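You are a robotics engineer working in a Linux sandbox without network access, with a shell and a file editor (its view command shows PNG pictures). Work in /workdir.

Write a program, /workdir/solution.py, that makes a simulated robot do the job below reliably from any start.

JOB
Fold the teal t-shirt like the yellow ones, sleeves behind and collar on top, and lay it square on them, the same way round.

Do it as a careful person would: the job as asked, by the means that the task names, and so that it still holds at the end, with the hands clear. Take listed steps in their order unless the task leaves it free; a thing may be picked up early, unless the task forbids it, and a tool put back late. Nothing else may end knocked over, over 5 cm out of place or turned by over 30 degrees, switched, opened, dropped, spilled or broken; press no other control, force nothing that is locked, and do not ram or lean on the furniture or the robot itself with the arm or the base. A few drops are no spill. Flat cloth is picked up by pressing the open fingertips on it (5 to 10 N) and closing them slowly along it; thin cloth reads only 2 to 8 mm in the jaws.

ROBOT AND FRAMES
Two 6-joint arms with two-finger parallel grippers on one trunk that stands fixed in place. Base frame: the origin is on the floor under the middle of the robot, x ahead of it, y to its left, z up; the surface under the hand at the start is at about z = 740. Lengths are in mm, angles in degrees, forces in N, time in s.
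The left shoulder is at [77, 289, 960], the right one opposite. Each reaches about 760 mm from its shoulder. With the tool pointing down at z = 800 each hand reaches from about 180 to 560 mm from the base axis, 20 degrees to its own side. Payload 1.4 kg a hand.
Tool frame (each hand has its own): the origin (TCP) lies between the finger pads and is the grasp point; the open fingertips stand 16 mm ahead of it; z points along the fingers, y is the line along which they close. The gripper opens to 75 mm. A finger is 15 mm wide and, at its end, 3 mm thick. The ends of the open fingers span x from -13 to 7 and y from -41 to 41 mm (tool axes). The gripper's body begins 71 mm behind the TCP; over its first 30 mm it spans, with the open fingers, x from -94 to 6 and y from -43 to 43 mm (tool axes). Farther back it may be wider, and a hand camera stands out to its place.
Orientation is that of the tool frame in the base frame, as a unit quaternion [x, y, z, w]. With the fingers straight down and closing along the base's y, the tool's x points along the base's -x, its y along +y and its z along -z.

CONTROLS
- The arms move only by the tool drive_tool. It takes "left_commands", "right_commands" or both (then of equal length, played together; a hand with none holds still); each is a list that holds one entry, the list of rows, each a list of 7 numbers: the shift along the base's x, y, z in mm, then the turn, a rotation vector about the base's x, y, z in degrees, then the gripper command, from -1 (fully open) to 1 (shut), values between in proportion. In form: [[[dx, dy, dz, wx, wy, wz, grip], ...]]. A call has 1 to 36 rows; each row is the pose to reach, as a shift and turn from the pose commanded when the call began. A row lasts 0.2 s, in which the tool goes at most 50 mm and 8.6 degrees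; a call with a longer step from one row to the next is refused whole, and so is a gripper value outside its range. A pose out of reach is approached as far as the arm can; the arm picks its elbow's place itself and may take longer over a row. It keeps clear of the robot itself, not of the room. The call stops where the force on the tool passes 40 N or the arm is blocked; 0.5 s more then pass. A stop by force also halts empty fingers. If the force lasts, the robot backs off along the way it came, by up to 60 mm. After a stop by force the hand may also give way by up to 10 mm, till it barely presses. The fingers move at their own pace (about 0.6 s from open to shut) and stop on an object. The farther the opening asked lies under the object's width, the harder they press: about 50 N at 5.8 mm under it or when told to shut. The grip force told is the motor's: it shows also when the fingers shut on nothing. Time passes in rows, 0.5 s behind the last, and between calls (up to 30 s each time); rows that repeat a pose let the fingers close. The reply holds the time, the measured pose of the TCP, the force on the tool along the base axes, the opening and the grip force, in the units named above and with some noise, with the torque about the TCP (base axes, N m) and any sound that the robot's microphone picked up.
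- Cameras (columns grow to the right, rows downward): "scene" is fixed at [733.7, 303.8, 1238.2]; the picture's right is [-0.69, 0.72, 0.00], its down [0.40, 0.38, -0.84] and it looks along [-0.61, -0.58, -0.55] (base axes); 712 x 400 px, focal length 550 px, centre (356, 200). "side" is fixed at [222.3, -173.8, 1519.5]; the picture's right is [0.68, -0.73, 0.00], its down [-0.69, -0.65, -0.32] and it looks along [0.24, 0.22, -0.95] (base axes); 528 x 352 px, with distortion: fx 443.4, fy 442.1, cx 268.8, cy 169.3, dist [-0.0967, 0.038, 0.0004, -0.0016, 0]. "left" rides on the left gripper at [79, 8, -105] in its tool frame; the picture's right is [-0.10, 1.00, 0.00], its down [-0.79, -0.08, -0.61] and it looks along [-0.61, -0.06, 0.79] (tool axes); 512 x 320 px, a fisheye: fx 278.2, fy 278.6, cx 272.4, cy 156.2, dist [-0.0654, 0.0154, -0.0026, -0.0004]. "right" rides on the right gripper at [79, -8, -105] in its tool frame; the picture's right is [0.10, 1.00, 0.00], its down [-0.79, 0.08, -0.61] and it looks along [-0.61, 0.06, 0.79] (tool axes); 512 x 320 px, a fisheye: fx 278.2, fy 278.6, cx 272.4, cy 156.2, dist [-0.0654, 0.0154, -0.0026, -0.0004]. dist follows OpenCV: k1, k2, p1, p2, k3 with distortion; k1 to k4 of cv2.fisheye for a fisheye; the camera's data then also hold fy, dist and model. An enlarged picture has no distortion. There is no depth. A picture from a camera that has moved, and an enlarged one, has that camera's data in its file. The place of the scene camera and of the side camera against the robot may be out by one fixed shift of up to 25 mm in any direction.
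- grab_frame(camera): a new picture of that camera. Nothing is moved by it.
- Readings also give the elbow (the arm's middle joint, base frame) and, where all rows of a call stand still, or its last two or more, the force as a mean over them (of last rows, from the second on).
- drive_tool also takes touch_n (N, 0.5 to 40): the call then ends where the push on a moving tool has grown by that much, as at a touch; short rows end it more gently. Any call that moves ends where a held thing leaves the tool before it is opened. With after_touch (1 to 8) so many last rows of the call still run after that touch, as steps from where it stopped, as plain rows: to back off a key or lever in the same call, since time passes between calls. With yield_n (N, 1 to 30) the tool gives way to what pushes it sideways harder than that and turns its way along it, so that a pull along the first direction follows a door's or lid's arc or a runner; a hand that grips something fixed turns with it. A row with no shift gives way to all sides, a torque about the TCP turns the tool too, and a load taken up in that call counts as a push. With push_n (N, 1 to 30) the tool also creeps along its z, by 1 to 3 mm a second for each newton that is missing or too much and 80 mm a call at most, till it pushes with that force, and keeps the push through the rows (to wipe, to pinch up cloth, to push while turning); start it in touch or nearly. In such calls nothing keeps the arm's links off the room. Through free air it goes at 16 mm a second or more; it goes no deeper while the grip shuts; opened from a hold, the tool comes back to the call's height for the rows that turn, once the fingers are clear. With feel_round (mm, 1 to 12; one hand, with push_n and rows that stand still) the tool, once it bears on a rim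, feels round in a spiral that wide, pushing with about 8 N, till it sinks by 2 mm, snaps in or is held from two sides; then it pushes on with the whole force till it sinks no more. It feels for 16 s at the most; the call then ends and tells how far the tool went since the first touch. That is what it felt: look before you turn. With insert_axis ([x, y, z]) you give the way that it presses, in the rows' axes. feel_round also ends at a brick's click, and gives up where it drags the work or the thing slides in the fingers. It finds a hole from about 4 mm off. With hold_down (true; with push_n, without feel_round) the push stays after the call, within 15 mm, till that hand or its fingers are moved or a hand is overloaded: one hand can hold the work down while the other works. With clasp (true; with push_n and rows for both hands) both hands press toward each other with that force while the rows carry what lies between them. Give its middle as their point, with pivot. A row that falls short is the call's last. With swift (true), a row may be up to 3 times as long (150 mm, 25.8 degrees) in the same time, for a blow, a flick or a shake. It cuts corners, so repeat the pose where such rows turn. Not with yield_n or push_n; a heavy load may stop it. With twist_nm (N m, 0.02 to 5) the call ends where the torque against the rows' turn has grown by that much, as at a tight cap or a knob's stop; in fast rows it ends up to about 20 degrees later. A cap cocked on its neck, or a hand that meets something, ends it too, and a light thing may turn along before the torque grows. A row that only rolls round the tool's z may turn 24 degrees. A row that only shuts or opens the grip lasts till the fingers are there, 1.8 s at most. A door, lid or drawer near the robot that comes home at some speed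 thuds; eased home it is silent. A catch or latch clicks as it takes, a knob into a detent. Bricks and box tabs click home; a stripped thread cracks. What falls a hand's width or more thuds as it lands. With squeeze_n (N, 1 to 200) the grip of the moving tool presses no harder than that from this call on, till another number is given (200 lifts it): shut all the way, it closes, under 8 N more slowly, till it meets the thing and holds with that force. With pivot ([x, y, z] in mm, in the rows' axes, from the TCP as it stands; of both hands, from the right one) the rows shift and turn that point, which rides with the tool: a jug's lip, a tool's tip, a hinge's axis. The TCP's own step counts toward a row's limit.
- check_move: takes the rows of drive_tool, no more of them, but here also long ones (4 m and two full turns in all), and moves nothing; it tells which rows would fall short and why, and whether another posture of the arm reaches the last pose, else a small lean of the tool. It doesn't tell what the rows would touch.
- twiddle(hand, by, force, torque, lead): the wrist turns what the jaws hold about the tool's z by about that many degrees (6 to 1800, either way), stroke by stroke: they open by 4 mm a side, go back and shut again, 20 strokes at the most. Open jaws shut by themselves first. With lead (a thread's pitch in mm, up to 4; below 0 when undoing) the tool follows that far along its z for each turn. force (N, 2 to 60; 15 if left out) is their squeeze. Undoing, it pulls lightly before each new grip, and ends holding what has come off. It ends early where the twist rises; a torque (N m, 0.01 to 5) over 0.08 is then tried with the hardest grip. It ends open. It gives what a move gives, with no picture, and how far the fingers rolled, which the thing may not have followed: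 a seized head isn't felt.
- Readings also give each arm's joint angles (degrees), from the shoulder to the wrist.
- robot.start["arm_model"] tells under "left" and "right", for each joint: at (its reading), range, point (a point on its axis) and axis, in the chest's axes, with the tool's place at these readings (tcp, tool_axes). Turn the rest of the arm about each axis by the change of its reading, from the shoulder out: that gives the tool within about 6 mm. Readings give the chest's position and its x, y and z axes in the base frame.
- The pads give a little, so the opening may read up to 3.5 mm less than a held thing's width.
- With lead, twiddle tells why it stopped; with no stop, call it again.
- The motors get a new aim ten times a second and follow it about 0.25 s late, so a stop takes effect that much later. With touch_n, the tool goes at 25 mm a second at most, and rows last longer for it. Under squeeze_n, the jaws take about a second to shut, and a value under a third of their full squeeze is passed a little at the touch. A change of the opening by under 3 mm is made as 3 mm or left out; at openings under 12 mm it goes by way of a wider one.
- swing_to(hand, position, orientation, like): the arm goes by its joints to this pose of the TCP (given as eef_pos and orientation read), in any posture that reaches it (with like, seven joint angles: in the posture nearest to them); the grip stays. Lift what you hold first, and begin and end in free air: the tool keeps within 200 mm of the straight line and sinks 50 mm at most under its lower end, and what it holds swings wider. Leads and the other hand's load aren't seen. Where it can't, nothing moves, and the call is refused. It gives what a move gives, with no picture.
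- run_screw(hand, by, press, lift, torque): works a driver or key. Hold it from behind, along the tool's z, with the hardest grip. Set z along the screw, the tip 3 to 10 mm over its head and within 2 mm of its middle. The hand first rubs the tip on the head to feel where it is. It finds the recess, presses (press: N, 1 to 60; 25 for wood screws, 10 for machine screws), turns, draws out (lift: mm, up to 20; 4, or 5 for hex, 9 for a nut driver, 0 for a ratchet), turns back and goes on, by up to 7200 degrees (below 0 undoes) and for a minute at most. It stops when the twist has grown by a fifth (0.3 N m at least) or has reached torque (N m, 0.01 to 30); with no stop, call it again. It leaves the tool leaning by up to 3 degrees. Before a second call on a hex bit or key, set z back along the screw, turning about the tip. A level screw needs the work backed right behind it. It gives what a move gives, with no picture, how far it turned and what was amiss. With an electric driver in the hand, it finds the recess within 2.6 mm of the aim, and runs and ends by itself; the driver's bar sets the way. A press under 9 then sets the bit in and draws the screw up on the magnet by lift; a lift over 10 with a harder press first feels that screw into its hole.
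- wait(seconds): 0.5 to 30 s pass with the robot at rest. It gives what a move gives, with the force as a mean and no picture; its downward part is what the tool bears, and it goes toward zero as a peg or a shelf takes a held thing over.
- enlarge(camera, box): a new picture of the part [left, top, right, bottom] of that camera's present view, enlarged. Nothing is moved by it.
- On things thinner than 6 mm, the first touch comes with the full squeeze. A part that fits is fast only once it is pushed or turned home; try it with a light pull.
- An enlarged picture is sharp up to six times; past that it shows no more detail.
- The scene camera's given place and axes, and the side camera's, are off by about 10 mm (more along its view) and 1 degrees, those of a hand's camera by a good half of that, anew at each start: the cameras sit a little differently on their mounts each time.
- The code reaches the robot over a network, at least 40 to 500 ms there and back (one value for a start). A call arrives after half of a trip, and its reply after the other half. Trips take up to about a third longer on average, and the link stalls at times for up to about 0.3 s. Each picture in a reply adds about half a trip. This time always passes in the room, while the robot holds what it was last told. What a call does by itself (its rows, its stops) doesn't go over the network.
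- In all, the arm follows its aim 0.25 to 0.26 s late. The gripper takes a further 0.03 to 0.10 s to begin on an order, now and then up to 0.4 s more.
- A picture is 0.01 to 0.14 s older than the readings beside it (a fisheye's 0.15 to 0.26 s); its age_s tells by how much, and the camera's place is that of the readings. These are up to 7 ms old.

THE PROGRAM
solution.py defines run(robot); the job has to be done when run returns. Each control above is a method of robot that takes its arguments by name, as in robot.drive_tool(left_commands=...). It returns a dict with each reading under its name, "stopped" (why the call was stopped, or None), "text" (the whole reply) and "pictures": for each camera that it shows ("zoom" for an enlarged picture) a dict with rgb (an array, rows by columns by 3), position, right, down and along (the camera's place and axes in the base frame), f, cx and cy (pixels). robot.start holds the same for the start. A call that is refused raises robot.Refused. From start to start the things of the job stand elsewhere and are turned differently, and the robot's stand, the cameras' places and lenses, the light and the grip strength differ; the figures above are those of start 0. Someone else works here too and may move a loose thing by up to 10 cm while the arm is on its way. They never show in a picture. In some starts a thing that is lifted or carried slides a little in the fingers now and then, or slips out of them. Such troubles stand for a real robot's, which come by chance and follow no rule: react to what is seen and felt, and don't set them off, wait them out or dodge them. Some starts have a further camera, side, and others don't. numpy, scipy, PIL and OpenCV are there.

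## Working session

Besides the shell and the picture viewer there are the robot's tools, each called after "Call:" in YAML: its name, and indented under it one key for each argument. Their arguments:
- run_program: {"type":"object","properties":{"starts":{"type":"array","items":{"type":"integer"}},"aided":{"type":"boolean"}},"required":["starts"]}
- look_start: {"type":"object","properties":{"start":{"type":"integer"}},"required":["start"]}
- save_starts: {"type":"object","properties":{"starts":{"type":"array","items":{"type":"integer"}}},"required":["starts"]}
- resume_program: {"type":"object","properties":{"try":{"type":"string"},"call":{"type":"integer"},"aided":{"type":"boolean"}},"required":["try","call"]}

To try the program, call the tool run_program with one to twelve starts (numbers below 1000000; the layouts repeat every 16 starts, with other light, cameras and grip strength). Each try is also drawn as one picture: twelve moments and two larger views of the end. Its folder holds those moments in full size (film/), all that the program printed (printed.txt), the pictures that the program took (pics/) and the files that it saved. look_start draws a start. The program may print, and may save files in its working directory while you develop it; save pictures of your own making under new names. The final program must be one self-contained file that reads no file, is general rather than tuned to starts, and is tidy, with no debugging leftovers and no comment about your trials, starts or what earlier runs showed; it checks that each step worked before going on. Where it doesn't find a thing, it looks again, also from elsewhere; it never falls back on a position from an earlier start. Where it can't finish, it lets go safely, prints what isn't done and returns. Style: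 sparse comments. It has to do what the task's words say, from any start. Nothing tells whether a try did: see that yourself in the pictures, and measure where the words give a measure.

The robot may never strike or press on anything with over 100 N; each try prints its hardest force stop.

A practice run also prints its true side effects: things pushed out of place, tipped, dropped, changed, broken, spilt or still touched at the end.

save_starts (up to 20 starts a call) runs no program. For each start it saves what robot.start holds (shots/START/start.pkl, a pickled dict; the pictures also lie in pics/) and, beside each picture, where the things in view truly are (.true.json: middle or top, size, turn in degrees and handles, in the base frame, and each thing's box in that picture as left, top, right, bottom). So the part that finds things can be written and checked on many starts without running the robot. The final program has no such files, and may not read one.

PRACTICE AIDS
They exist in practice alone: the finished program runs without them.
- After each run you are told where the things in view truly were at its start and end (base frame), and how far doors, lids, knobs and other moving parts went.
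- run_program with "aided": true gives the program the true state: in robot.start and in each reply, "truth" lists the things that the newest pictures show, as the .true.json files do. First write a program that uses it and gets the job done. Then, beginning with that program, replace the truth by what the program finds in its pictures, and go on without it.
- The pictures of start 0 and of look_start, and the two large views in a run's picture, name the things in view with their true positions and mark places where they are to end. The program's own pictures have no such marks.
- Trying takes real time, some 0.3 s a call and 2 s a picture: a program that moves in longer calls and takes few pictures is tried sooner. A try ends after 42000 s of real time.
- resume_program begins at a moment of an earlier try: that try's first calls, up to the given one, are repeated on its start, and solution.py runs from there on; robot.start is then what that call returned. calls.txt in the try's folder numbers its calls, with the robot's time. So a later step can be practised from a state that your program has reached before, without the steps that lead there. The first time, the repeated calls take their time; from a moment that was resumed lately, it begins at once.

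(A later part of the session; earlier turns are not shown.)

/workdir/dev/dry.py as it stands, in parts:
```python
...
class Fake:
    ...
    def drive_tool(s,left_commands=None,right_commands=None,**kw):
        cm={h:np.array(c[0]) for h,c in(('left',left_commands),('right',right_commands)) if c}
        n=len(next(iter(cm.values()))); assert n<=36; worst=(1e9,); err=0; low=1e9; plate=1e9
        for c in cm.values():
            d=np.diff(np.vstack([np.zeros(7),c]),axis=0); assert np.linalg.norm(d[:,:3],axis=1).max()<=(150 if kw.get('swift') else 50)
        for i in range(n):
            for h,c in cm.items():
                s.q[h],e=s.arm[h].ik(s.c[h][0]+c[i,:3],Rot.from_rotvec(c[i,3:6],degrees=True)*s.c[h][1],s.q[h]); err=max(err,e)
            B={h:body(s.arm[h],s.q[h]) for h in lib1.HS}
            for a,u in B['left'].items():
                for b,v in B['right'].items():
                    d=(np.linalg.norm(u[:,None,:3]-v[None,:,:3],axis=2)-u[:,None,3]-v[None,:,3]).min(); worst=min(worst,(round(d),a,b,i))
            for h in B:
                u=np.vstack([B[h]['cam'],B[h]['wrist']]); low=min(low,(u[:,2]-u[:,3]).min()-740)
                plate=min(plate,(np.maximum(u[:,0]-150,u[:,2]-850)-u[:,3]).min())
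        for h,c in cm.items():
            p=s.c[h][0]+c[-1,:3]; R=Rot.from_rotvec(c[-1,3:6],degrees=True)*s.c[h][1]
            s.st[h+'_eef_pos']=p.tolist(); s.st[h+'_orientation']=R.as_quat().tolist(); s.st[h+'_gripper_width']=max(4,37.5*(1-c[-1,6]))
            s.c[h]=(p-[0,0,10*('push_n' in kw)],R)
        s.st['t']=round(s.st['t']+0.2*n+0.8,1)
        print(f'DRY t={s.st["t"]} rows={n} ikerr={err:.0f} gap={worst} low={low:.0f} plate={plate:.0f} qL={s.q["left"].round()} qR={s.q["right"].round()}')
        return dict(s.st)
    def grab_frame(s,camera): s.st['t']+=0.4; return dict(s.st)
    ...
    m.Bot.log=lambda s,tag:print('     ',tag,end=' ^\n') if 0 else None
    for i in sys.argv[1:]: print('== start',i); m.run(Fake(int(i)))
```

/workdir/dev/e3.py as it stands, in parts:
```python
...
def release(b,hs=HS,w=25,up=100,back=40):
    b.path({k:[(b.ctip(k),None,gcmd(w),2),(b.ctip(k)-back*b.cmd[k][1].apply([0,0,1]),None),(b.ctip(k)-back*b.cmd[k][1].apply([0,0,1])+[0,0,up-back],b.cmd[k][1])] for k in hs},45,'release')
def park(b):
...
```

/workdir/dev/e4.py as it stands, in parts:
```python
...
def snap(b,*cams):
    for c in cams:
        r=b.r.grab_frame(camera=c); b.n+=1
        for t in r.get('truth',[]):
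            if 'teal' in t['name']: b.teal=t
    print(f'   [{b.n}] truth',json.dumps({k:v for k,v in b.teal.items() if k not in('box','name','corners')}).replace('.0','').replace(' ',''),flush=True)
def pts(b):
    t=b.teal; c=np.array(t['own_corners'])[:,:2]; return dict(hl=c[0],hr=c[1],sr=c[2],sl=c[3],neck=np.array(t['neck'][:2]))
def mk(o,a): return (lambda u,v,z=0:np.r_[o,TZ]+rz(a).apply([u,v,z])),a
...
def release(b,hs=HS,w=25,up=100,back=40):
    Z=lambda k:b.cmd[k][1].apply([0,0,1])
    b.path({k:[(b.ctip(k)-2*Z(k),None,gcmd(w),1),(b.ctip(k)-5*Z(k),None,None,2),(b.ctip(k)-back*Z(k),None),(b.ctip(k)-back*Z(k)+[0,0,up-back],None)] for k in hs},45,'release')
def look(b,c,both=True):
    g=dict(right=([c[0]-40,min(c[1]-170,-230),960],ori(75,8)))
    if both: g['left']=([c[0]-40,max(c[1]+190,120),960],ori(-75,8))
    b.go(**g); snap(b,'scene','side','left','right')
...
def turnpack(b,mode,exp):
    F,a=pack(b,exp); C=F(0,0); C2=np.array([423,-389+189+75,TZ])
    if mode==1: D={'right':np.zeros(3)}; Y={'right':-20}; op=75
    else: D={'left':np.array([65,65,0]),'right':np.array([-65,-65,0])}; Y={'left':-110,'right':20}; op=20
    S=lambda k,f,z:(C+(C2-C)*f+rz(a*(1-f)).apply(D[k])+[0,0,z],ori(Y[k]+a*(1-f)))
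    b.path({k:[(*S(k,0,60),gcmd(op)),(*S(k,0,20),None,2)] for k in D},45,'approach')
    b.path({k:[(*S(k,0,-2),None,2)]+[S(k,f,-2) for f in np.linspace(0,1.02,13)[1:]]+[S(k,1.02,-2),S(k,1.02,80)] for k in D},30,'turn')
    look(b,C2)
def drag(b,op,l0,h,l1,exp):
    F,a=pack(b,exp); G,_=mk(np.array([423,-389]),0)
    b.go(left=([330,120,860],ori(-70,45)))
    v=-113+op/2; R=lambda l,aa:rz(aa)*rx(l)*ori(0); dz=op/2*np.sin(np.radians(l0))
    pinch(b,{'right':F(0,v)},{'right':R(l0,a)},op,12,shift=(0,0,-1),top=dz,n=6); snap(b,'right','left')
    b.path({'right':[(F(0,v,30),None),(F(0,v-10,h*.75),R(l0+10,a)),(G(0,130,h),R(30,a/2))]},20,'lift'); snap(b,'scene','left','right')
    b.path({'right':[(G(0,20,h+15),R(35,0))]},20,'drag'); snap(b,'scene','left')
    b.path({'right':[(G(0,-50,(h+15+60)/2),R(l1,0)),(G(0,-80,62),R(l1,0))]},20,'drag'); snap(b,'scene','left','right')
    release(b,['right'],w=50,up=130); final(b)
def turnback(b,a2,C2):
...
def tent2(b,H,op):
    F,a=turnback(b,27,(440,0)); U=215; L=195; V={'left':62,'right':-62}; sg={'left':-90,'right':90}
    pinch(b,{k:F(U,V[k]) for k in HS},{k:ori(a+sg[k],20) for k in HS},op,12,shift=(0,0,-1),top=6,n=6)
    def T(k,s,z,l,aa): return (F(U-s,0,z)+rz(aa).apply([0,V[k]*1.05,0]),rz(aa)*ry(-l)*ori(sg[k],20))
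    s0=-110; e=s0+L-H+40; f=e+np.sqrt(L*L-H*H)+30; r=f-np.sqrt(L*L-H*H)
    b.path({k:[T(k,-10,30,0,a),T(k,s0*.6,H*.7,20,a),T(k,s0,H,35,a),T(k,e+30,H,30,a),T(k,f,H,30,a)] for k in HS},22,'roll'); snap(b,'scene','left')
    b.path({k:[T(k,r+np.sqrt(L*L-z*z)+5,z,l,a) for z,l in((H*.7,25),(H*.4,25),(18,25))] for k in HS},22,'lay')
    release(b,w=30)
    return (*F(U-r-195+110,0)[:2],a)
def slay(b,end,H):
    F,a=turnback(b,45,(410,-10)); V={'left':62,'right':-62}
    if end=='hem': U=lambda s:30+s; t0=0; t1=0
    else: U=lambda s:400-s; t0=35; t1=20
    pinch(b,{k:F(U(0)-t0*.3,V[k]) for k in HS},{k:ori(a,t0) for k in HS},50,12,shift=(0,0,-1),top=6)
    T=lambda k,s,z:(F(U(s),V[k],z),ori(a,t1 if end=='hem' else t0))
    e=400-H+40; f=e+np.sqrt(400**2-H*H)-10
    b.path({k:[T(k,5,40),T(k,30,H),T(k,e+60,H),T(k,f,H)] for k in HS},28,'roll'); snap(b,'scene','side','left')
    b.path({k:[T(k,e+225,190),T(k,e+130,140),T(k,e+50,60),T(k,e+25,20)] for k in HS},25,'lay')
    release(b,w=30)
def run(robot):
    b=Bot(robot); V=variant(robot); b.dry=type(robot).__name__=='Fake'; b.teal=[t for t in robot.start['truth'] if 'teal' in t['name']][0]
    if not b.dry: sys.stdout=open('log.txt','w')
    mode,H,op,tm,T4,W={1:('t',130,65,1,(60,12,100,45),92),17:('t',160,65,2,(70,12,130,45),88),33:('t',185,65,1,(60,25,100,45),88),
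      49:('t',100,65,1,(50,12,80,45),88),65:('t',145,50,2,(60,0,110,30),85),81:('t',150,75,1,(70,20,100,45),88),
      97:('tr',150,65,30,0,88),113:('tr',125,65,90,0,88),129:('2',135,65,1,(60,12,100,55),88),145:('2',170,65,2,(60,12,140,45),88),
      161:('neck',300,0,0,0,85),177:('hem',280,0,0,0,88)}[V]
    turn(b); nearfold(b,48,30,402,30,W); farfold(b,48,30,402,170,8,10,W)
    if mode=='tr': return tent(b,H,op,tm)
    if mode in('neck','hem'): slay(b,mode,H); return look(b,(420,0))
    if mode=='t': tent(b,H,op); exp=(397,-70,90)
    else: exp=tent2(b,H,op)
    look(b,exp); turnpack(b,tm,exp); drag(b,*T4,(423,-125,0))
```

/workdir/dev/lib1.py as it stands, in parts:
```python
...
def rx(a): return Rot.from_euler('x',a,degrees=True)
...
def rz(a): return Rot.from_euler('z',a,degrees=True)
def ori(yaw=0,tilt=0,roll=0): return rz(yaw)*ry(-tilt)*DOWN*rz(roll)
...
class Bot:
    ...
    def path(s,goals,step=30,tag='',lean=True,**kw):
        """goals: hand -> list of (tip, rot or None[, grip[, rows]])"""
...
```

```bash
cd /workdir/dev; python3 - <<'E'
s=open('dry.py').read()
s=s.replace("        print(f'DRY t=","        if err>3 or worst[0]<15 or plate<15 or low<10: print(f'DRY t=")
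s=s.replace("m.run(Fake(int(i)))","f=Fake(int(i)); m.run(f); print('   total',round(f.st['t']))")
open('dry.py','w').write(s)
s=open('e4.py').read()
s=s.replace("    print(f'   [{b.n}] truth'","    if not b.dry: print(f'   [{b.n}] truth'")
s=s.replace("R=lambda l,aa:rz(aa)*rx(l)*ori(0);","R=lambda l,aa:rz(aa)*rx(l)*ori(0,14);")
s=s.replace("{'right':F(0,v)},{'right':R(l0,a)}","{'right':F(-4,v)},{'right':R(l0,a)}")
s=s.replace("turnback(b,27,(440,0))","turnback(b,27,(470,10))").replace("ori(a+sg[k],20)","ori(a+sg[k],25)").replace("ori(sg[k],20)","ori(sg[k],25)")
s=s.replace("    s0=-110; e=s0+L-H+40; f=e+np.sqrt(L*L-H*H)+30; r=f-np.sqrt(L*L-H*H)\n    b.path({k:[T(k,-10","    s0=-125; e=s0+L-H+40; f=e+np.sqrt(L*L-H*H)+20; r=f-np.sqrt(L*L-H*H)\n    b.path({k:[T(k,-10")
s=s.replace("F,a=turnback(b,45,(410,-10)); V={'left':62,'right':-62}","F,a=turnback(b,40,(440,20) if end=='hem' else (420,0)); V={'left':66,'right':-66}")
s=s.replace("T=lambda k,s,z:(F(U(s),V[k],z),ori(a,t1 if end=='hem' else t0))","T=lambda k,s,z:(F(U(s),V[k],z),rz(a)*rx(-V[k]/8)*ori(0,0 if end=='hem' else t0*max(0,1-s/300)))")
s=s.replace("else: D={'left':np.array([65,65,0]),'right':np.array([-65,-65,0])}; Y={'left':-110,'right':20}; op=20","else: D={'left':np.array([70,65,0]),'right':np.array([-70,-65,0])}; Y={'left':-110,'right':20}; op=20")
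s=s.replace("ori(Y[k]+a*(1-f)))\n","ori(Y[k]+a*(1-f),0 if mode==1 else 15))\n")
open('e4.py','w').write(s)
E
cat lib1.py e4.py > ../solution.py; python3 dry.py 1 17 33 49 65 81 97 113 129 145 161 177 | cut -c1-170
```

```text
== start 1
DRY t=97.8 rows=6 ikerr=140 gap=(429, 'grip', 'upper', 0) low=111 plate=111 qL=[ 20.  -4. 142.   9.  57. -40.] qR=[-43.  70.  12.  88.  48. -45.]
DRY t=100.6 rows=10 ikerr=168 gap=(336, 'grip', 'upper', 9) low=144 plate=120 qL=[ 39.  22.  89.  43.  66. -41.] qR=[ -45.   16.   78.   81.   75. -105.]
   total 102
== start 17
DRY t=97.8 rows=6 ikerr=160 gap=(429, 'grip', 'upper', 0) low=111 plate=111 qL=[ 20.  -4. 142.   9.  57. -40.] qR=[-43.  60.  30.  88.  48. -45.]
DRY t=100.6 rows=10 ikerr=168 gap=(336, 'grip', 'upper', 9) low=144 plate=120 qL=[ 39.  22.  89.  43.  66. -41.] qR=[ -45.   16.   78.   81.   75. -105.]
   total 102
== start 33
DRY t=97.8 rows=6 ikerr=141 gap=(429, 'grip', 'upper', 0) low=111 plate=111 qL=[ 20.  -4. 141.   9.  57. -40.] qR=[-43.  70.  12.  88.  48. -45.]
DRY t=100.6 rows=10 ikerr=170 gap=(336, 'grip', 'upper', 9) low=144 plate=120 qL=[ 39.  22.  89.  43.  66. -41.] qR=[ -45.   16.   78.   81.   75. -105.]
   total 102
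== start 49
DRY t=98.2 rows=6 ikerr=140 gap=(429, 'grip', 'upper', 0) low=111 plate=111 qL=[ 20.  -4. 141.   9.  57. -40.] qR=[-43.  70.  12.  88.  48. -45.]
DRY t=101.0 rows=10 ikerr=168 gap=(336, 'grip', 'upper', 9) low=144 plate=120 qL=[ 39.  22.  89.  43.  66. -41.] qR=[ -45.   16.   78.   81.   75. -105.]
   total 103
== start 65
DRY t=100.2 rows=9 ikerr=11 gap=(336, 'grip', 'upper', 8) low=145 plate=121 qL=[ 39.  22.  89.  43.  66. -41.] qR=[ -45.   16.   78.   81.   75. -105.]
   total 102
== start 81
DRY t=98.0 rows=6 ikerr=160 gap=(429, 'grip', 'upper', 0) low=111 plate=111 qL=[ 20.  -4. 141.   9.  57. -40.] qR=[-43.  60.  30.  88.  48. -45.]
DRY t=100.8 rows=10 ikerr=168 gap=(336, 'grip', 'upper', 9) low=144 plate=120 qL=[ 39.  22.  89.  43.  66. -41.] qR=[ -45.   16.   78.   81.   75. -105.]
   total 102
== start 97
   total 76
== start 113
   total 75
== start 129
DRY t=52.0 rows=17 ikerr=0 gap=(10, 'grip', 'grip', 8) low=60 plate=144 qL=[ 31.  42. 104.  12.  77. -30.] qR=[ 26.  63.  61.  57.  65. -91.]
DRY t=62.4 rows=7 ikerr=0 gap=(37, 'grip', 'grip', 0) low=76 plate=-3 qL=[ 72.  31. 123.   2. 116.  -3.] qR=[ 24.  13. 154. -11.  64. -93.]
DRY t=64.4 rows=6 ikerr=0 gap=(39, 'grip', 'grip', 0) low=78 plate=-6 qL=[ 75.  15. 120.  23. 117.   1.] qR=[ 19. -12. 147.  23.  62. -98.]
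DRY t=100.6 rows=6 ikerr=149 gap=(430, 'grip', 'upper', 0) low=96 plate=111 qL=[ 20.  -4. 141.   9.  57. -40.] qR=[-46.  71.  14.  88.  40. -55.]
DRY t=103.4 rows=10 ikerr=181 gap=(336, 'grip', 'upper', 9) low=144 plate=120 qL=[ 39.  22.  89.  43.  66. -41.] qR=[ -45.   16.   78.   81.   75. -105.]
   total 105
== start 145
DRY t=52.0 rows=17 ikerr=0 gap=(10, 'grip', 'grip', 8) low=60 plate=144 qL=[ 31.  42. 104.  12.  77. -30.] qR=[ 26.  63.  61.  57.  65. -91.]
DRY t=64.8 rows=6 ikerr=0 gap=(39, 'grip', 'grip', 0) low=78 plate=7 qL=[ 69.  13. 122.  20. 115.  -6.] qR=[ 20.  -4. 141.  21.  62. -97.]
DRY t=99.8 rows=6 ikerr=139 gap=(429, 'grip', 'upper', 0) low=111 plate=111 qL=[ 20.  -4. 141.   9.  57. -40.] qR=[-43.  70.  12.  88.  48. -45.]
DRY t=102.6 rows=10 ikerr=172 gap=(336, 'grip', 'upper', 9) low=144 plate=120 qL=[ 39.  22.  89.  43.  66. -41.] qR=[ -45.   16.   78.   81.   75. -105.]
   total 104
== start 161
   total 73
== start 177
DRY t=51.8 rows=15 ikerr=0 gap=(4, 'wrist', 'wrist', 6) low=67 plate=12 qL=[ 56.  43. 100.  36.  90.  96.] qR=[ 29.  36. 115.  30.  90. -11.]
DRY t=53.8 rows=6 ikerr=0 gap=(26, 'wrist', 'wrist', 0) low=66 plate=12 qL=[ 56.  44. 100.  36.  90.  96.] qR=[ 29.  36. 115.  29.  90. -11.]
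DRY t=67.2 rows=6 ikerr=34 gap=(68, 'grip', 'grip', 0) low=94 plate=138 qL=[29. 27. 96. 50. 87. 69.] qR=[ 29.  67.  25.  85.  82. -11.]
DRY t=70.8 rows=14 ikerr=7 gap=(79, 'grip', 'grip', 0) low=199 plate=130 qL=[ 21.  16.  87.  73.  84. -53.] qR=[ 15.  13.  90.  73.  83. -60.]
   total 72
```

```bash
cd /workdir/dev; python3 - <<'E'
s=open('e4.py').read()
s=s.replace("+[0,0,up-back],None)]","+[0,0,up-back],b.cmd[k][1])]")
s=s.replace("turnback(b,27,(470,10))","turnback(b,27,(480,10))").replace("((H*.7,25),(H*.4,25),(18,25))","((H*.7,25),(H*.4,20),(18,15))")
s=s.replace("slay(b,mode,H); return look(b,(420,0))","slay(b,mode,H); look(b,(420,0)); return push(b) if mode=='hem' else None")
s=s.replace("def run(robot):","""def push(b):
    R=ori(75,15)
    b.path({'right':[([410,-520,860],R,-1),([410,-520,750],R)]},40,'down')
    b.path({'right':[([410,-440,750],None)]},10,'push')
    b.path({'right':[([410,-480,750],None),([410,-480,860],R)]},30,'up')
    print(b.r.grab_frame(camera='scene').get('truth'))
def run(robot):""")
open('e4.py','w').write(s)
E
cat lib1.py e4.py > ../solution.py; python3 dry.py 1 17 65 97 129 145 161 177 | cut -c1-170
```

```text
== start 1
DRY t=97.8 rows=6 ikerr=15 gap=(429, 'grip', 'upper', 0) low=111 plate=111 qL=[ 20.  -4. 142.   9.  57. -40.] qR=[-44.  45.  60.  85.  45. -49.]
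DRY t=100.4 rows=9 ikerr=14 gap=(336, 'grip', 'upper', 8) low=145 plate=121 qL=[ 39.  22.  89.  43.  66. -41.] qR=[ -45.   16.   78.   81.   75. -105.]
   total 102
== start 17
DRY t=97.8 rows=6 ikerr=15 gap=(429, 'grip', 'upper', 0) low=111 plate=111 qL=[ 20.  -4. 142.   9.  57. -40.] qR=[-44.  45.  60.  85.  45. -49.]
DRY t=100.4 rows=9 ikerr=14 gap=(336, 'grip', 'upper', 8) low=145 plate=121 qL=[ 39.  22.  89.  43.  66. -41.] qR=[ -45.   16.   78.   81.   75. -105.]
   total 102
== start 65
   total 102
== start 97
   total 76
== start 129
DRY t=52.0 rows=17 ikerr=0 gap=(11, 'grip', 'grip', 8) low=60 plate=154 qL=[ 30.  43. 102.  14.  77. -31.] qR=[ 25.  66.  55.  60.  65. -92.]
DRY t=64.4 rows=6 ikerr=0 gap=(39, 'grip', 'grip', 0) low=82 plate=6 qL=[ 67.  13. 120.  23. 105.  -3.] qR=[ 19.  -1. 133.  36.  63. -98.]
DRY t=100.6 rows=7 ikerr=40 gap=(430, 'grip', 'upper', 0) low=96 plate=108 qL=[ 20.  -4. 141.   9.  57. -40.] qR=[-48.  44.  67.  83.  36. -64.]
DRY t=103.2 rows=9 ikerr=10 gap=(336, 'grip', 'upper', 8) low=145 plate=105 qL=[ 39.  22.  89.  43.  66. -41.] qR=[ -45.   16.   78.   81.   75. -105.]
   total 105
== start 145
DRY t=52.0 rows=17 ikerr=0 gap=(11, 'grip', 'grip', 8) low=60 plate=154 qL=[ 30.  43. 102.  14.  77. -31.] qR=[ 25.  66.  55.  60.  65. -92.]
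DRY t=99.6 rows=6 ikerr=15 gap=(429, 'grip', 'upper', 0) low=111 plate=111 qL=[ 20.  -4. 141.   9.  57. -40.] qR=[-44.  45.  60.  85.  45. -49.]
DRY t=102.2 rows=9 ikerr=14 gap=(336, 'grip', 'upper', 8) low=145 plate=121 qL=[ 39.  22.  89.  43.  66. -41.] qR=[ -45.   16.   78.   81.   75. -105.]
   total 104
== start 161
   total 73
== start 177
DRY t=51.8 rows=15 ikerr=0 gap=(4, 'wrist', 'wrist', 6) low=67 plate=12 qL=[ 56.  43. 100.  36.  90.  96.] qR=[ 29.  36. 115.  30.  90. -11.]
DRY t=53.8 rows=6 ikerr=0 gap=(26, 'wrist', 'wrist', 0) low=66 plate=12 qL=[ 56.  44. 100.  36.  90.  96.] qR=[ 29.  36. 115.  29.  90. -11.]
[{'name': 'teal t-shirt', 'centre': [474.0, -15.0, 742.0], 'corners': [[242.0, 152.0, 742.0], [243.0, -181.0, 742.0], [589.0, -267.0, 743.0], [589.0, 238.0, 743.0]], 'top
   total 80
```

Call:
run_program:
  starts: [1,17,33,49,65,81,97,113,129,145,161,177]
  aided: true

```text
start 1: the program ran to its end; ended at 123 s after 66 calls; force stops 0; side effects: none; picture: runs/007_start1/film.png
truly, at the start (base frame, mm): teal t-shirt middle [474.0, -15.0, 742.0], its own corners (two of the hem, then the upper outer ends) [[243.0, 152.0, 742.0], [243.0, -181.0, 742.0], [589.0, -267.0, 743.0], [589.0, 237.0, 743.0]], the middle of its top edge [677.0, -15.0, 742.0], 100% lying open; folded yellow t-shirt middle [423.0, -389.0, 771.0], turned -90.0 degrees; folded yellow t-shirt middle [433.0, -386.0, 750.0], turned -93.0 degrees; wooden tray middle [403.0, 425.0, 752.0], turned -90.0 degrees
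truly, at the end (base frame, mm): teal t-shirt middle [384.0, -145.0, 756.0], its own corners (two of the hem, then the upper outer ends) [[254.0, -210.0, 742.0], [367.0, -246.0, 742.0], [402.0, -66.0, 745.0], [441.0, -125.0, 741.0]], the middle of its top edge [506.0, -81.0, 742.0], 30% lying open; folded yellow t-shirt middle [423.0, -392.0, 771.0], turned -92.0 degrees; folded yellow t-shirt middle [433.0, -387.0, 750.0], turned -93.0 degrees

start 17: the program ran to its end; ended at 89 s after 66 calls; force stops 0; side effects: none; picture: runs/007_start17/film.png
truly, at the start (base frame, mm): teal t-shirt middle [474.0, -15.0, 742.0], its own corners (two of the hem, then the upper outer ends) [[243.0, 152.0, 742.0], [243.0, -181.0, 742.0], [589.0, -267.0, 743.0], [589.0, 237.0, 743.0]], the middle of its top edge [677.0, -15.0, 742.0], 100% lying open; folded yellow t-shirt middle [423.0, -389.0, 771.0], turned -90.0 degrees; folded yellow t-shirt middle [433.0, -386.0, 750.0], turned -93.0 degrees; wooden tray middle [403.0, 425.0, 752.0], turned -90.0 degrees
truly, at the end (base frame, mm): teal t-shirt middle [414.0, -379.0, 799.0], its own corners (two of the hem, then the upper outer ends) [[375.0, -291.0, 742.0], [463.0, -430.0, 783.0], [451.0, -337.0, 788.0], [462.0, -263.0, 741.0]], the middle of its top edge [517.0, -402.0, 788.0], 27% lying open; folded yellow t-shirt middle [423.0, -389.0, 771.0], turned -90.0 degrees; folded yellow t-shirt middle [433.0, -386.0, 750.0], turned -93.0 degrees

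start 33: the program ran to its end; ended at 99 s after 66 calls; force stops 0; side effects: none; picture: runs/007_start33/film.png
truly, at the start (base frame, mm): teal t-shirt middle [474.0, -15.0, 742.0], its own corners (two of the hem, then the upper outer ends) [[242.0, 152.0, 742.0], [243.0, -181.0, 742.0], [589.0, -267.0, 743.0], [589.0, 238.0, 743.0]], the middle of its top edge [677.0, -15.0, 742.0], 100% lying open; folded yellow t-shirt middle [423.0, -389.0, 771.0], turned -90.0 degrees; wooden tray middle [403.0, 425.0, 752.0], turned -90.0 degrees; folded yellow t-shirt middle [433.0, -386.0, 750.0], turned -93.0 degrees
truly, at the end (base frame, mm): teal t-shirt middle [408.0, -358.0, 795.0], its own corners (two of the hem, then the upper outer ends) [[418.0, -292.0, 741.0], [467.0, -436.0, 788.0], [448.0, -330.0, 793.0], [494.0, -289.0, 751.0]], the middle of its top edge [515.0, -390.0, 783.0], 29% lying open; folded yellow t-shirt middle [423.0, -389.0, 771.0], turned -90.0 degrees; folded yellow t-shirt middle [433.0, -386.0, 750.0], turned -93.0 degrees

start 49: the program ran to its end; ended at 104 s after 66 calls; force stops 0; side effects: none; picture: runs/007_start49/film.png
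truly, at the start (base frame, mm): teal t-shirt middle [474.0, -15.0, 742.0], its own corners (two of the hem, then the upper outer ends) [[243.0, 152.0, 742.0], [243.0, -181.0, 742.0], [589.0, -267.0, 743.0], [589.0, 237.0, 743.0]], the middle of its top edge [677.0, -15.0, 742.0], 100% lying open; folded yellow t-shirt middle [423.0, -389.0, 771.0], turned -90.0 degrees; folded yellow t-shirt middle [433.0, -386.0, 750.0], turned -93.0 degrees; wooden tray middle [403.0, 425.0, 752.0], turned -90.0 degrees
truly, at the end (base frame, mm): teal t-shirt middle [389.0, -159.0, 756.0], its own corners (two of the hem, then the upper outer ends) [[266.0, -307.0, 746.0], [402.0, -289.0, 742.0], [431.0, -61.0, 745.0], [437.0, -165.0, 741.0]], the middle of its top edge [521.0, -108.0, 742.0], 32% lying open; folded yellow t-shirt middle [424.0, -392.0, 771.0], turned -91.0 degrees; folded yellow t-shirt middle [434.0, -389.0, 750.0], turned -93.0 degrees

start 65: the program ran to its end; ended at 103 s after 66 calls; force stops 0; side effects: none; picture: runs/007_start65/film.png
truly, at the start (base frame, mm): teal t-shirt middle [474.0, -15.0, 742.0], its own corners (two of the hem, then the upper outer ends) [[243.0, 152.0, 742.0], [243.0, -181.0, 742.0], [589.0, -267.0, 743.0], [589.0, 237.0, 743.0]], the middle of its top edge [677.0, -15.0, 742.0], 100% lying open; folded yellow t-shirt middle [423.0, -389.0, 771.0], turned -90.0 degrees; folded yellow t-shirt middle [433.0, -386.0, 750.0], turned -93.0 degrees; wooden tray middle [403.0, 425.0, 752.0], turned -90.0 degrees
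truly, at the end (base frame, mm): teal t-shirt middle [368.0, -118.0, 759.0], its own corners (two of the hem, then the upper outer ends) [[269.0, -253.0, 742.0], [322.0, -243.0, 761.0], [426.0, -52.0, 772.0], [433.0, -91.0, 741.0]], the middle of its top edge [513.0, -60.0, 742.0], 25% lying open; folded yellow t-shirt middle [423.0, -389.0, 771.0], turned -90.0 degrees; folded yellow t-shirt middle [433.0, -386.0, 750.0], turned -93.0 degrees

start 81: the program ran to its end; ended at 101 s after 66 calls; force stops 0; side effects: none; picture: runs/007_start81/film.png
truly, at the start (base frame, mm): teal t-shirt middle [474.0, -15.0, 742.0], its own corners (two of the hem, then the upper outer ends) [[243.0, 152.0, 742.0], [243.0, -181.0, 742.0], [589.0, -267.0, 743.0], [589.0, 237.0, 743.0]], the middle of its top edge [677.0, -15.0, 742.0], 100% lying open; folded yellow t-shirt middle [423.0, -389.0, 771.0], turned -90.0 degrees; folded yellow t-shirt middle [433.0, -386.0, 750.0], turned -93.0 degrees; wooden tray middle [403.0, 425.0, 752.0], turned -90.0 degrees
truly, at the end (base frame, mm): teal t-shirt middle [417.0, -364.0, 796.0], its own corners (two of the hem, then the upper outer ends) [[320.0, -293.0, 741.0], [424.0, -422.0, 783.0], [467.0, -334.0, 783.0], [484.0, -265.0, 741.0]], the middle of its top edge [527.0, -393.0, 783.0], 29% lying open; folded yellow t-shirt middle [423.0, -389.0, 771.0], turned -90.0 degrees; folded yellow t-shirt middle [433.0, -386.0, 750.0], turned -93.0 degrees

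start 97: the program ran to its end; ended at 72 s after 40 calls; force stops 0; side effects: none; picture: runs/007_start97/film.png
truly, at the start (base frame, mm): teal t-shirt middle [474.0, -15.0, 742.0], its own corners (two of the hem, then the upper outer ends) [[243.0, 152.0, 742.0], [243.0, -181.0, 742.0], [589.0, -267.0, 743.0], [589.0, 237.0, 743.0]], the middle of its top edge [677.0, -15.0, 742.0], 100% lying open; folded yellow t-shirt middle [423.0, -389.0, 771.0], turned -90.0 degrees; folded yellow t-shirt middle [433.0, -386.0, 750.0], turned -93.0 degrees
truly, at the end (base frame, mm): teal t-shirt middle [379.0, -403.0, 797.0], its own corners (two of the hem, then the upper outer ends) [[485.0, -350.0, 783.0], [413.0, -489.0, 774.0], [442.0, -380.0, 800.0], [488.0, -442.0, 783.0]], the middle of its top edge [474.0, -454.0, 788.0], 25% lying open; folded yellow t-shirt middle [423.0, -389.0, 771.0], turned -90.0 degrees; folded yellow t-shirt middle [433.0, -386.0, 750.0], turned -93.0 degrees

start 113: the program ran to its end; ended at 82 s after 40 calls; force stops 0; side effects: none; picture: runs/007_start113/film.png
truly, at the start (base frame, mm): teal t-shirt middle [474.0, -15.0, 742.0], its own corners (two of the hem, then the upper outer ends) [[243.0, 152.0, 742.0], [243.0, -181.0, 742.0], [589.0, -267.0, 743.0], [589.0, 237.0, 743.0]], the middle of its top edge [677.0, -15.0, 742.0], 100% lying open; folded yellow t-shirt middle [423.0, -389.0, 771.0], turned -90.0 degrees; folded yellow t-shirt middle [433.0, -386.0, 750.0], turned -93.0 degrees; wooden tray middle [403.0, 425.0, 752.0], turned -90.0 degrees
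truly, at the end (base frame, mm): teal t-shirt middle [410.0, -408.0, 799.0], its own corners (two of the hem, then the upper outer ends) [[507.0, -367.0, 783.0], [490.0, -362.0, 785.0], [500.0, -415.0, 787.0], [509.0, -467.0, 786.0]], the middle of its top edge [490.0, -480.0, 798.0], 25% lying open; folded yellow t-shirt middle [428.0, -413.0, 771.0], turned -130.0 degrees; folded yellow t-shirt middle [433.0, -387.0, 750.0], turned -93.0 degrees

start 129: the program ran to its end; ended at 131 s after 61 calls; force stops 0; side effects: none; picture: runs/007_start129/film.png
truly, at the start (base frame, mm): teal t-shirt middle [474.0, -15.0, 742.0], its own corners (two of the hem, then the upper outer ends) [[243.0, 152.0, 742.0], [243.0, -181.0, 742.0], [589.0, -267.0, 743.0], [589.0, 237.0, 743.0]], the middle of its top edge [677.0, -15.0, 742.0], 100% lying open; folded yellow t-shirt middle [423.0, -389.0, 771.0], turned -90.0 degrees; folded yellow t-shirt middle [433.0, -386.0, 750.0], turned -93.0 degrees; wooden tray middle [403.0, 425.0, 752.0], turned -90.0 degrees
truly, at the end (base frame, mm): teal t-shirt middle [341.0, -76.0, 755.0], its own corners (two of the hem, then the upper outer ends) [[307.0, -75.0, 741.0], [354.0, -113.0, 741.0], [344.0, 6.0, 753.0], [395.0, -93.0, 758.0]], the middle of its top edge [443.0, -10.0, 742.0], 28% lying open; folded yellow t-shirt middle [423.0, -389.0, 771.0], turned -90.0 degrees; folded yellow t-shirt middle [433.0, -386.0, 750.0], turned -93.0 degrees

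start 145: the program ran to its end; ended at 105 s after 61 calls; force stops 0; side effects: none; picture: runs/007_start145/film.png
truly, at the start (base frame, mm): teal t-shirt middle [474.0, -15.0, 742.0], its own corners (two of the hem, then the upper outer ends) [[242.0, 152.0, 742.0], [243.0, -181.0, 742.0], [589.0, -267.0, 743.0], [589.0, 238.0, 743.0]], the middle of its top edge [677.0, -15.0, 742.0], 100% lying open; wooden tray middle [403.0, 425.0, 752.0], turned -90.0 degrees; folded yellow t-shirt middle [423.0, -389.0, 771.0], turned -90.0 degrees; folded yellow t-shirt middle [433.0, -386.0, 750.0], turned -93.0 degrees
truly, at the end (base frame, mm): teal t-shirt middle [410.0, -326.0, 784.0], its own corners (two of the hem, then the upper outer ends) [[383.0, -223.0, 741.0], [438.0, -223.0, 742.0], [456.0, -331.0, 782.0], [435.0, -229.0, 754.0]], the middle of its top edge [511.0, -382.0, 783.0], 31% lying open; folded yellow t-shirt middle [423.0, -389.0, 771.0], turned -90.0 degrees; folded yellow t-shirt middle [433.0, -386.0, 750.0], turned -93.0 degrees

start 161: the program ran to its end; ended at 87 s after 33 calls; force stops 0; side effects: none; picture: runs/007_start161/film.png
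truly, at the start (base frame, mm): teal t-shirt middle [474.0, -15.0, 742.0], its own corners (two of the hem, then the upper outer ends) [[243.0, 152.0, 742.0], [243.0, -181.0, 742.0], [589.0, -267.0, 743.0], [589.0, 237.0, 743.0]], the middle of its top edge [677.0, -15.0, 742.0], 100% lying open; folded yellow t-shirt middle [423.0, -389.0, 771.0], turned -90.0 degrees; folded yellow t-shirt middle [433.0, -386.0, 750.0], turned -93.0 degrees; wooden tray middle [403.0, 425.0, 752.0], turned -90.0 degrees
truly, at the end (base frame, mm): teal t-shirt middle [316.0, -91.0, 749.0], its own corners (two of the hem, then the upper outer ends) [[197.0, -97.0, 743.0], [250.0, -157.0, 742.0], [375.0, -90.0, 741.0], [341.0, -20.0, 741.0]], the middle of its top edge [450.0, 29.0, 742.0], 43% lying open; folded yellow t-shirt middle [423.0, -389.0, 771.0], turned -90.0 degrees; folded yellow t-shirt middle [433.0, -386.0, 750.0], turned -93.0 degrees; wooden tray middle [403.0, 425.0, 752.0], turned -90.0 degrees

start 177: the program ran to its end; ended at 71 s after 37 calls; force stops 0; side effects: none; picture: runs/007_start177/film.png
truly, at the start (base frame, mm): teal t-shirt middle [474.0, -15.0, 742.0], its own corners (two of the hem, then the upper outer ends) [[242.0, 152.0, 742.0], [243.0, -181.0, 742.0], [589.0, -267.0, 743.0], [589.0, 238.0, 743.0]], the middle of its top edge [677.0, -15.0, 742.0], 100% lying open; folded yellow t-shirt middle [423.0, -389.0, 771.0], turned -90.0 degrees; folded yellow t-shirt middle [433.0, -386.0, 750.0], turned -93.0 degrees; wooden tray middle [403.0, 425.0, 752.0], turned -90.0 degrees
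truly, at the end (base frame, mm): teal t-shirt middle [448.0, 21.0, 747.0], its own corners (two of the hem, then the upper outer ends) [[266.0, -120.0, 742.0], [310.0, -158.0, 742.0], [494.0, 141.0, 745.0], [521.0, 81.0, 753.0]], the middle of its top edge [589.0, 159.0, 742.0], 53% lying open; folded yellow t-shirt middle [425.0, -349.0, 771.0], turned -89.0 degrees; folded yellow t-shirt middle [435.0, -347.0, 750.0], turned -93.0 degrees
```

```bash
cd /workdir; ls runs/007_start1; for s in 1 17 33 49 65 81 97 113 129 145 161 177; do echo "== $s"; grep truth runs/007_start$s/log.txt | sed -n '3,8p' | cut -c1-175 | sed 's/"//g; s/own_corners/oc/; s/lies_open/o/; s/truth//'; done
```

```text
calls.txt
film
film.png
log.txt
pics
printed.txt
solution.py
== 1
   [17]  {centre:[385,22,748],top_z:769,oc:[[348,-212,742],[448,-201,742],[328,130,745],[409,117,741]],o:0.52,neck:[380,220,742]}
   [23]  {centre:[388,75,772],top_z:866,oc:[[333,-91,742],[442,-40,742],[331,118,745],[412,98,741]],o:0.3,neck:[391,203,742]}
   [26]  {centre:[392,0,777],top_z:876,oc:[[335,-142,742],[449,-93,742],[340,51,745],[413,46,741]],o:0.28,neck:[415,128,742]}
   [30]  {centre:[406,-144,779],top_z:880,oc:[[346,-282,742],[462,-236,742],[358,-94,745],[429,-98,741]],o:0.28,neck:[435,-20,742]}
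   [37]  {centre:[405,-159,758],top_z:793,oc:[[346,-281,742],[462,-237,741],[356,-101,745],[427,-105,741]],o:0.28,neck:[431,-28,742]}
   [44]  {centre:[383,-144,757],top_z:795,oc:[[254,-210,742],[368,-245,742],[402,-66,745],[441,-124,741]],o:0.3,neck:[506,-81,742]}
== 17
   [17]  {centre:[379,24,747],top_z:762,oc:[[359,-207,742],[420,-202,741],[315,140,746],[421,120,741]],o:0.52,neck:[374,221,742]}
   [23]  {centre:[385,94,792],top_z:903,oc:[[341,-49,742],[420,5,742],[324,129,746],[426,106,742]],o:0.26,neck:[390,210,742]}
   [26]  {centre:[382,18,794],top_z:907,oc:[[333,-92,742],[424,-33,741],[323,50,750],[412,53,741]],o:0.24,neck:[399,122,742]}
   [30]  {centre:[387,-91,797],top_z:911,oc:[[347,-199,742],[427,-100,742],[330,-64,752],[411,-53,741]],o:0.23,neck:[406,8,742]}
   [37]  {centre:[390,-124,759],top_z:796,oc:[[346,-199,742],[428,-101,742],[332,-81,747],[412,-57,741]],o:0.27,neck:[404,-3,742]}
   [44]  {centre:[411,-118,758],top_z:795,oc:[[326,-104,742],[447,-144,742],[427,-50,746],[476,-118,741]],o:0.27,neck:[526,-88,742]}
== 33
   [17]  {centre:[381,25,748],top_z:765,oc:[[345,-207,742],[419,-203,741],[337,137,744],[417,117,741]],o:0.5,neck:[376,222,742]}
   [23]  {centre:[397,103,827],top_z:950,oc:[[386,26,742],[430,95,741],[356,124,781],[407,103,741]],o:0.15,neck:[417,161,742]}
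   [26]  {centre:[383,44,812],top_z:930,oc:[[396,-1,742],[442,63,746],[340,67,768],[391,81,741]],o:0.18,neck:[396,125,742]}
   [30]  {centre:[383,-25,813],top_z:930,oc:[[404,-63,742],[445,-6,745],[340,-5,769],[382,19,741]],o:0.18,neck:[396,51,742]}
   [37]  {centre:[384,-89,759],top_z:791,oc:[[406,-69,742],[447,-27,744],[342,-42,758],[381,6,741]],o:0.27,neck:[393,27,742]}
   [44]  {centre:[402,-117,757],top_z:786,oc:[[422,-136,742],[475,-169,744],[442,-68,745],[499,-93,741]],o:0.29,neck:[521,-110,742]}
== 49
   [17]  {centre:[379,22,747],top_z:767,oc:[[345,-208,742],[418,-203,741],[319,134,745],[423,119,741]],o:0.52,neck:[373,221,742]}
   [23]  {centre:[378,73,759],top_z:836,oc:[[303,-116,743],[406,-82,742],[319,139,745],[426,129,741]],o:0.34,neck:[373,227,742]}
   [26]  {centre:[381,-23,762],top_z:847,oc:[[296,-194,744],[412,-165,742],[324,49,745],[430,36,741]],o:0.32,neck:[383,133,742]}
   [30]  {centre:[390,-174,767],top_z:852,oc:[[292,-315,742],[418,-292,742],[337,-107,746],[443,-128,741]],o:0.28,neck:[405,-30,742]}
   [37]  {centre:[389,-183,759],top_z:803,oc:[[291,-315,742],[418,-293,742],[337,-116,745],[440,-142,741]],o:0.28,neck:[408,-44,742]}
   [44]  {centre:[389,-159,756],top_z:810,oc:[[266,-307,746],[402,-289,742],[431,-61,745],[437,-165,741]],o:0.32,neck:[521,-108,742]}
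== 65
   [17]  {centre:[372,23,748],top_z:765,oc:[[350,-208,742],[406,-204,741],[314,138,745],[394,126,741]],o:0.5,neck:[368,221,742]}
   [23]  {centre:[375,78,763],top_z:868,oc:[[331,-124,742],[389,-116,764],[316,169,746],[397,155,741]],o:0.34,neck:[370,252,742]}
   [26]  {centre:[376,30,768],top_z:882,oc:[[353,-166,742],[414,-146,760],[337,129,767],[401,107,741]],o:0.25,neck:[389,202,742]}
   [30]  {centre:[387,-88,770],top_z:886,oc:[[437,-261,742],[473,-210,761],[349,2,772],[405,-23,741]],o:0.24,neck:[399,71,742]}
   [37]  {centre:[388,-110,760],top_z:805,oc:[[444,-265,742],[473,-213,762],[362,-24,773],[404,-46,741]],o:0.25,neck:[420,40,742]}
   [44]  {centre:[368,-118,759],top_z:804,oc:[[269,-253,742],[322,-243,761],[426,-52,772],[433,-91,741]],o:0.25,neck:[513,-60,742]}
== 81
   [17]  {centre:[378,23,747],top_z:765,oc:[[357,-207,742],[436,-198,742],[319,138,745],[417,119,741]],o:0.52,neck:[372,221,742]}
   [23]  {centre:[383,89,782],top_z:889,oc:[[368,-65,742],[431,1,741],[323,133,745],[422,107,742]],o:0.27,neck:[383,213,742]}
   [26]  {centre:[385,12,786],top_z:896,oc:[[377,-122,742],[442,-40,742],[329,57,747],[417,51,741]],o:0.26,neck:[400,131,742]}
   [30]  {centre:[400,-105,788],top_z:899,oc:[[407,-230,742],[459,-131,742],[346,-62,746],[429,-61,741]],o:0.25,neck:[417,9,742]}
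   [37]  {centre:[400,-133,757],top_z:790,oc:[[407,-236,742],[459,-136,741],[346,-77,745],[428,-71,741]],o:0.28,neck:[414,-5,742]}
   [44]  {centre:[388,-140,756],top_z:789,oc:[[320,-221,742],[425,-184,741],[386,-62,745],[450,-110,741]],o:0.28,neck:[488,-60,742]}
== 97
   [17]  {centre:[381,25,748],top_z:763,oc:[[352,-205,742],[417,-203,741],[331,138,745],[409,120,741]],o:0.5,neck:[380,223,742]}
   [23]  {centre:[387,87,783],top_z:889,oc:[[365,-60,742],[409,-21,742],[334,125,745],[411,102,741]],o:0.25,neck:[390,207,742]}
   [26]  {centre:[383,7,788],top_z:897,oc:[[357,-121,742],[403,-86,742],[332,54,753],[403,39,741]],o:0.24,neck:[393,125,742]}
   [30]  {centre:[391,-112,791],top_z:900,oc:[[352,-232,742],[402,-202,742],[340,-69,753],[409,-77,741]],o:0.24,neck:[406,1,742]}
   [33]  {centre:[399,-408,833],top_z:942,oc:[[486,-350,783],[410,-489,774],[444,-380,798],[492,-441,783]],o:0.19,neck:[479,-453,789]}
   [40]  {centre:[379,-403,797],top_z:837,oc:[[485,-350,783],[413,-489,774],[442,-380,800],[488,-442,783]],o:0.25,neck:[474,-454,788]}
== 113
   [17]  {centre:[385,21,747],top_z:763,oc:[[370,-206,741],[416,-205,742],[337,136,745],[425,117,741]],o:0.5,neck:[378,219,742]}
   [23]  {centre:[381,79,765],top_z:854,oc:[[335,-81,742],[392,-74,742],[338,142,745],[427,122,741]],o:0.31,neck:[381,224,742]}
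   [26]  {centre:[382,-2,769],top_z:869,oc:[[324,-143,742],[380,-145,742],[340,71,745],[430,50,741]],o:0.3,neck:[396,139,742]}
   [30]  {centre:[394,-143,771],top_z:872,oc:[[295,-241,742],[354,-268,742],[359,-73,746],[448,-98,741]],o:0.28,neck:[421,-11,742]}
   [33]  {centre:[417,-410,813],top_z:907,oc:[[510,-370,783],[491,-362,784],[502,-416,787],[509,-469,786]],o:0.22,neck:[490,-479,800]}
   [40]  {centre:[410,-408,799],top_z:839,oc:[[507,-367,783],[490,-362,785],[500,-415,787],[509,-467,786]],o:0.25,neck:[490,-480,798]}
== 129
   [17]  {centre:[380,22,747],top_z:764,oc:[[346,-210,742],[422,-204,741],[317,138,746],[434,123,742]],o:0.52,neck:[375,220,742]}
   [20]  {centre:[479,16,747],top_z:763,oc:[[272,-87,742],[314,-141,742],[543,132,746],[591,25,742]],o:0.53,neck:[643,126,742]}
   [25]  {centre:[361,-58,795],top_z:886,oc:[[307,-75,742],[354,-115,741],[347,9,759],[399,-91,763]],o:0.2,neck:[439,5,742]}
   [32]  {centre:[339,-72,755],top_z:784,oc:[[307,-75,741],[354,-112,741],[343,7,753],[395,-92,759]],o:0.28,neck:[436,5,742]}
   [39]  {centre:[341,-75,755],top_z:788,oc:[[307,-75,741],[354,-113,741],[344,7,753],[395,-93,758]],o:0.28,neck:[443,-9,742]}
   [44]  {centre:[341,-76,755],top_z:789,oc:[[307,-75,741],[354,-113,741],[344,6,753],[396,-93,757]],o:0.28,neck:[443,-10,742]}
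== 145
   [17]  {centre:[385,20,748],top_z:765,oc:[[352,-210,742],[420,-204,741],[336,133,745],[412,115,741]],o:0.5,neck:[376,217,742]}
   [20]  {centre:[483,10,747],top_z:763,oc:[[281,-100,743],[313,-134,742],[549,111,745],[573,40,741]],o:0.49,neck:[642,123,742]}
   [25]  {centre:[421,-29,816],top_z:920,oc:[[374,-21,742],[412,-63,741],[411,24,770],[427,-56,764]],o:0.17,neck:[479,26,742]}
   [32]  {centre:[375,-54,756],top_z:782,oc:[[376,-22,741],[411,-61,741],[389,17,765],[415,-57,749]],o:0.27,neck:[463,26,742]}
   [39]  {centre:[402,-96,756],top_z:784,oc:[[418,-67,741],[429,-119,741],[453,-46,767],[434,-118,750]],o:0.26,neck:[517,-80,749]}
   [44]  {centre:[409,-107,754],top_z:783,oc:[[424,-77,741],[433,-129,741],[459,-55,766],[440,-127,753]],o:0.26,neck:[527,-87,742]}
== 161
   [17]  {centre:[372,22,748],top_z:764,oc:[[358,-210,742],[407,-204,741],[325,138,745],[364,128,753]],o:0.51,neck:[367,219,742]}
   [20]  {centre:[426,9,748],top_z:765,oc:[[249,-140,742],[282,-170,741],[481,124,745],[499,88,752]],o:0.52,neck:[570,146,742]}
   [26]  {centre:[236,-161,920],top_z:1064,oc:[[237,-97,742],[258,-157,742],[310,-169,911],[233,-136,942]],o:0.13,neck:[276,-126,1002]}
   [33]  {centre:[316,-91,749],top_z:777,oc:[[197,-97,743],[250,-157,742],[375,-90,741],[341,-20,741]],o:0.43,neck:[450,29,742]}
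== 177
   [17]  {centre:[377,23,747],top_z:762,oc:[[350,-207,742],[418,-200,741],[321,138,745],[383,119,753]],o:0.53,neck:[372,221,742]}
   [20]  {centre:[448,21,747],top_z:762,oc:[[266,-120,742],[310,-158,742],[494,141,745],[521,81,753]],o:0.53,neck:[589,159,742]}
   [26]  {centre:[448,21,747],top_z:762,oc:[[266,-120,742],[310,-158,742],[494,141,745],[521,81,753]],o:0.53,neck:[589,159,742]}
   [33]  {centre:[448,21,747],top_z:762,oc:[[266,-120,742],[310,-158,742],[494,141,745],[521,81,753]],o:0.53,neck:[589,159,742]}
```

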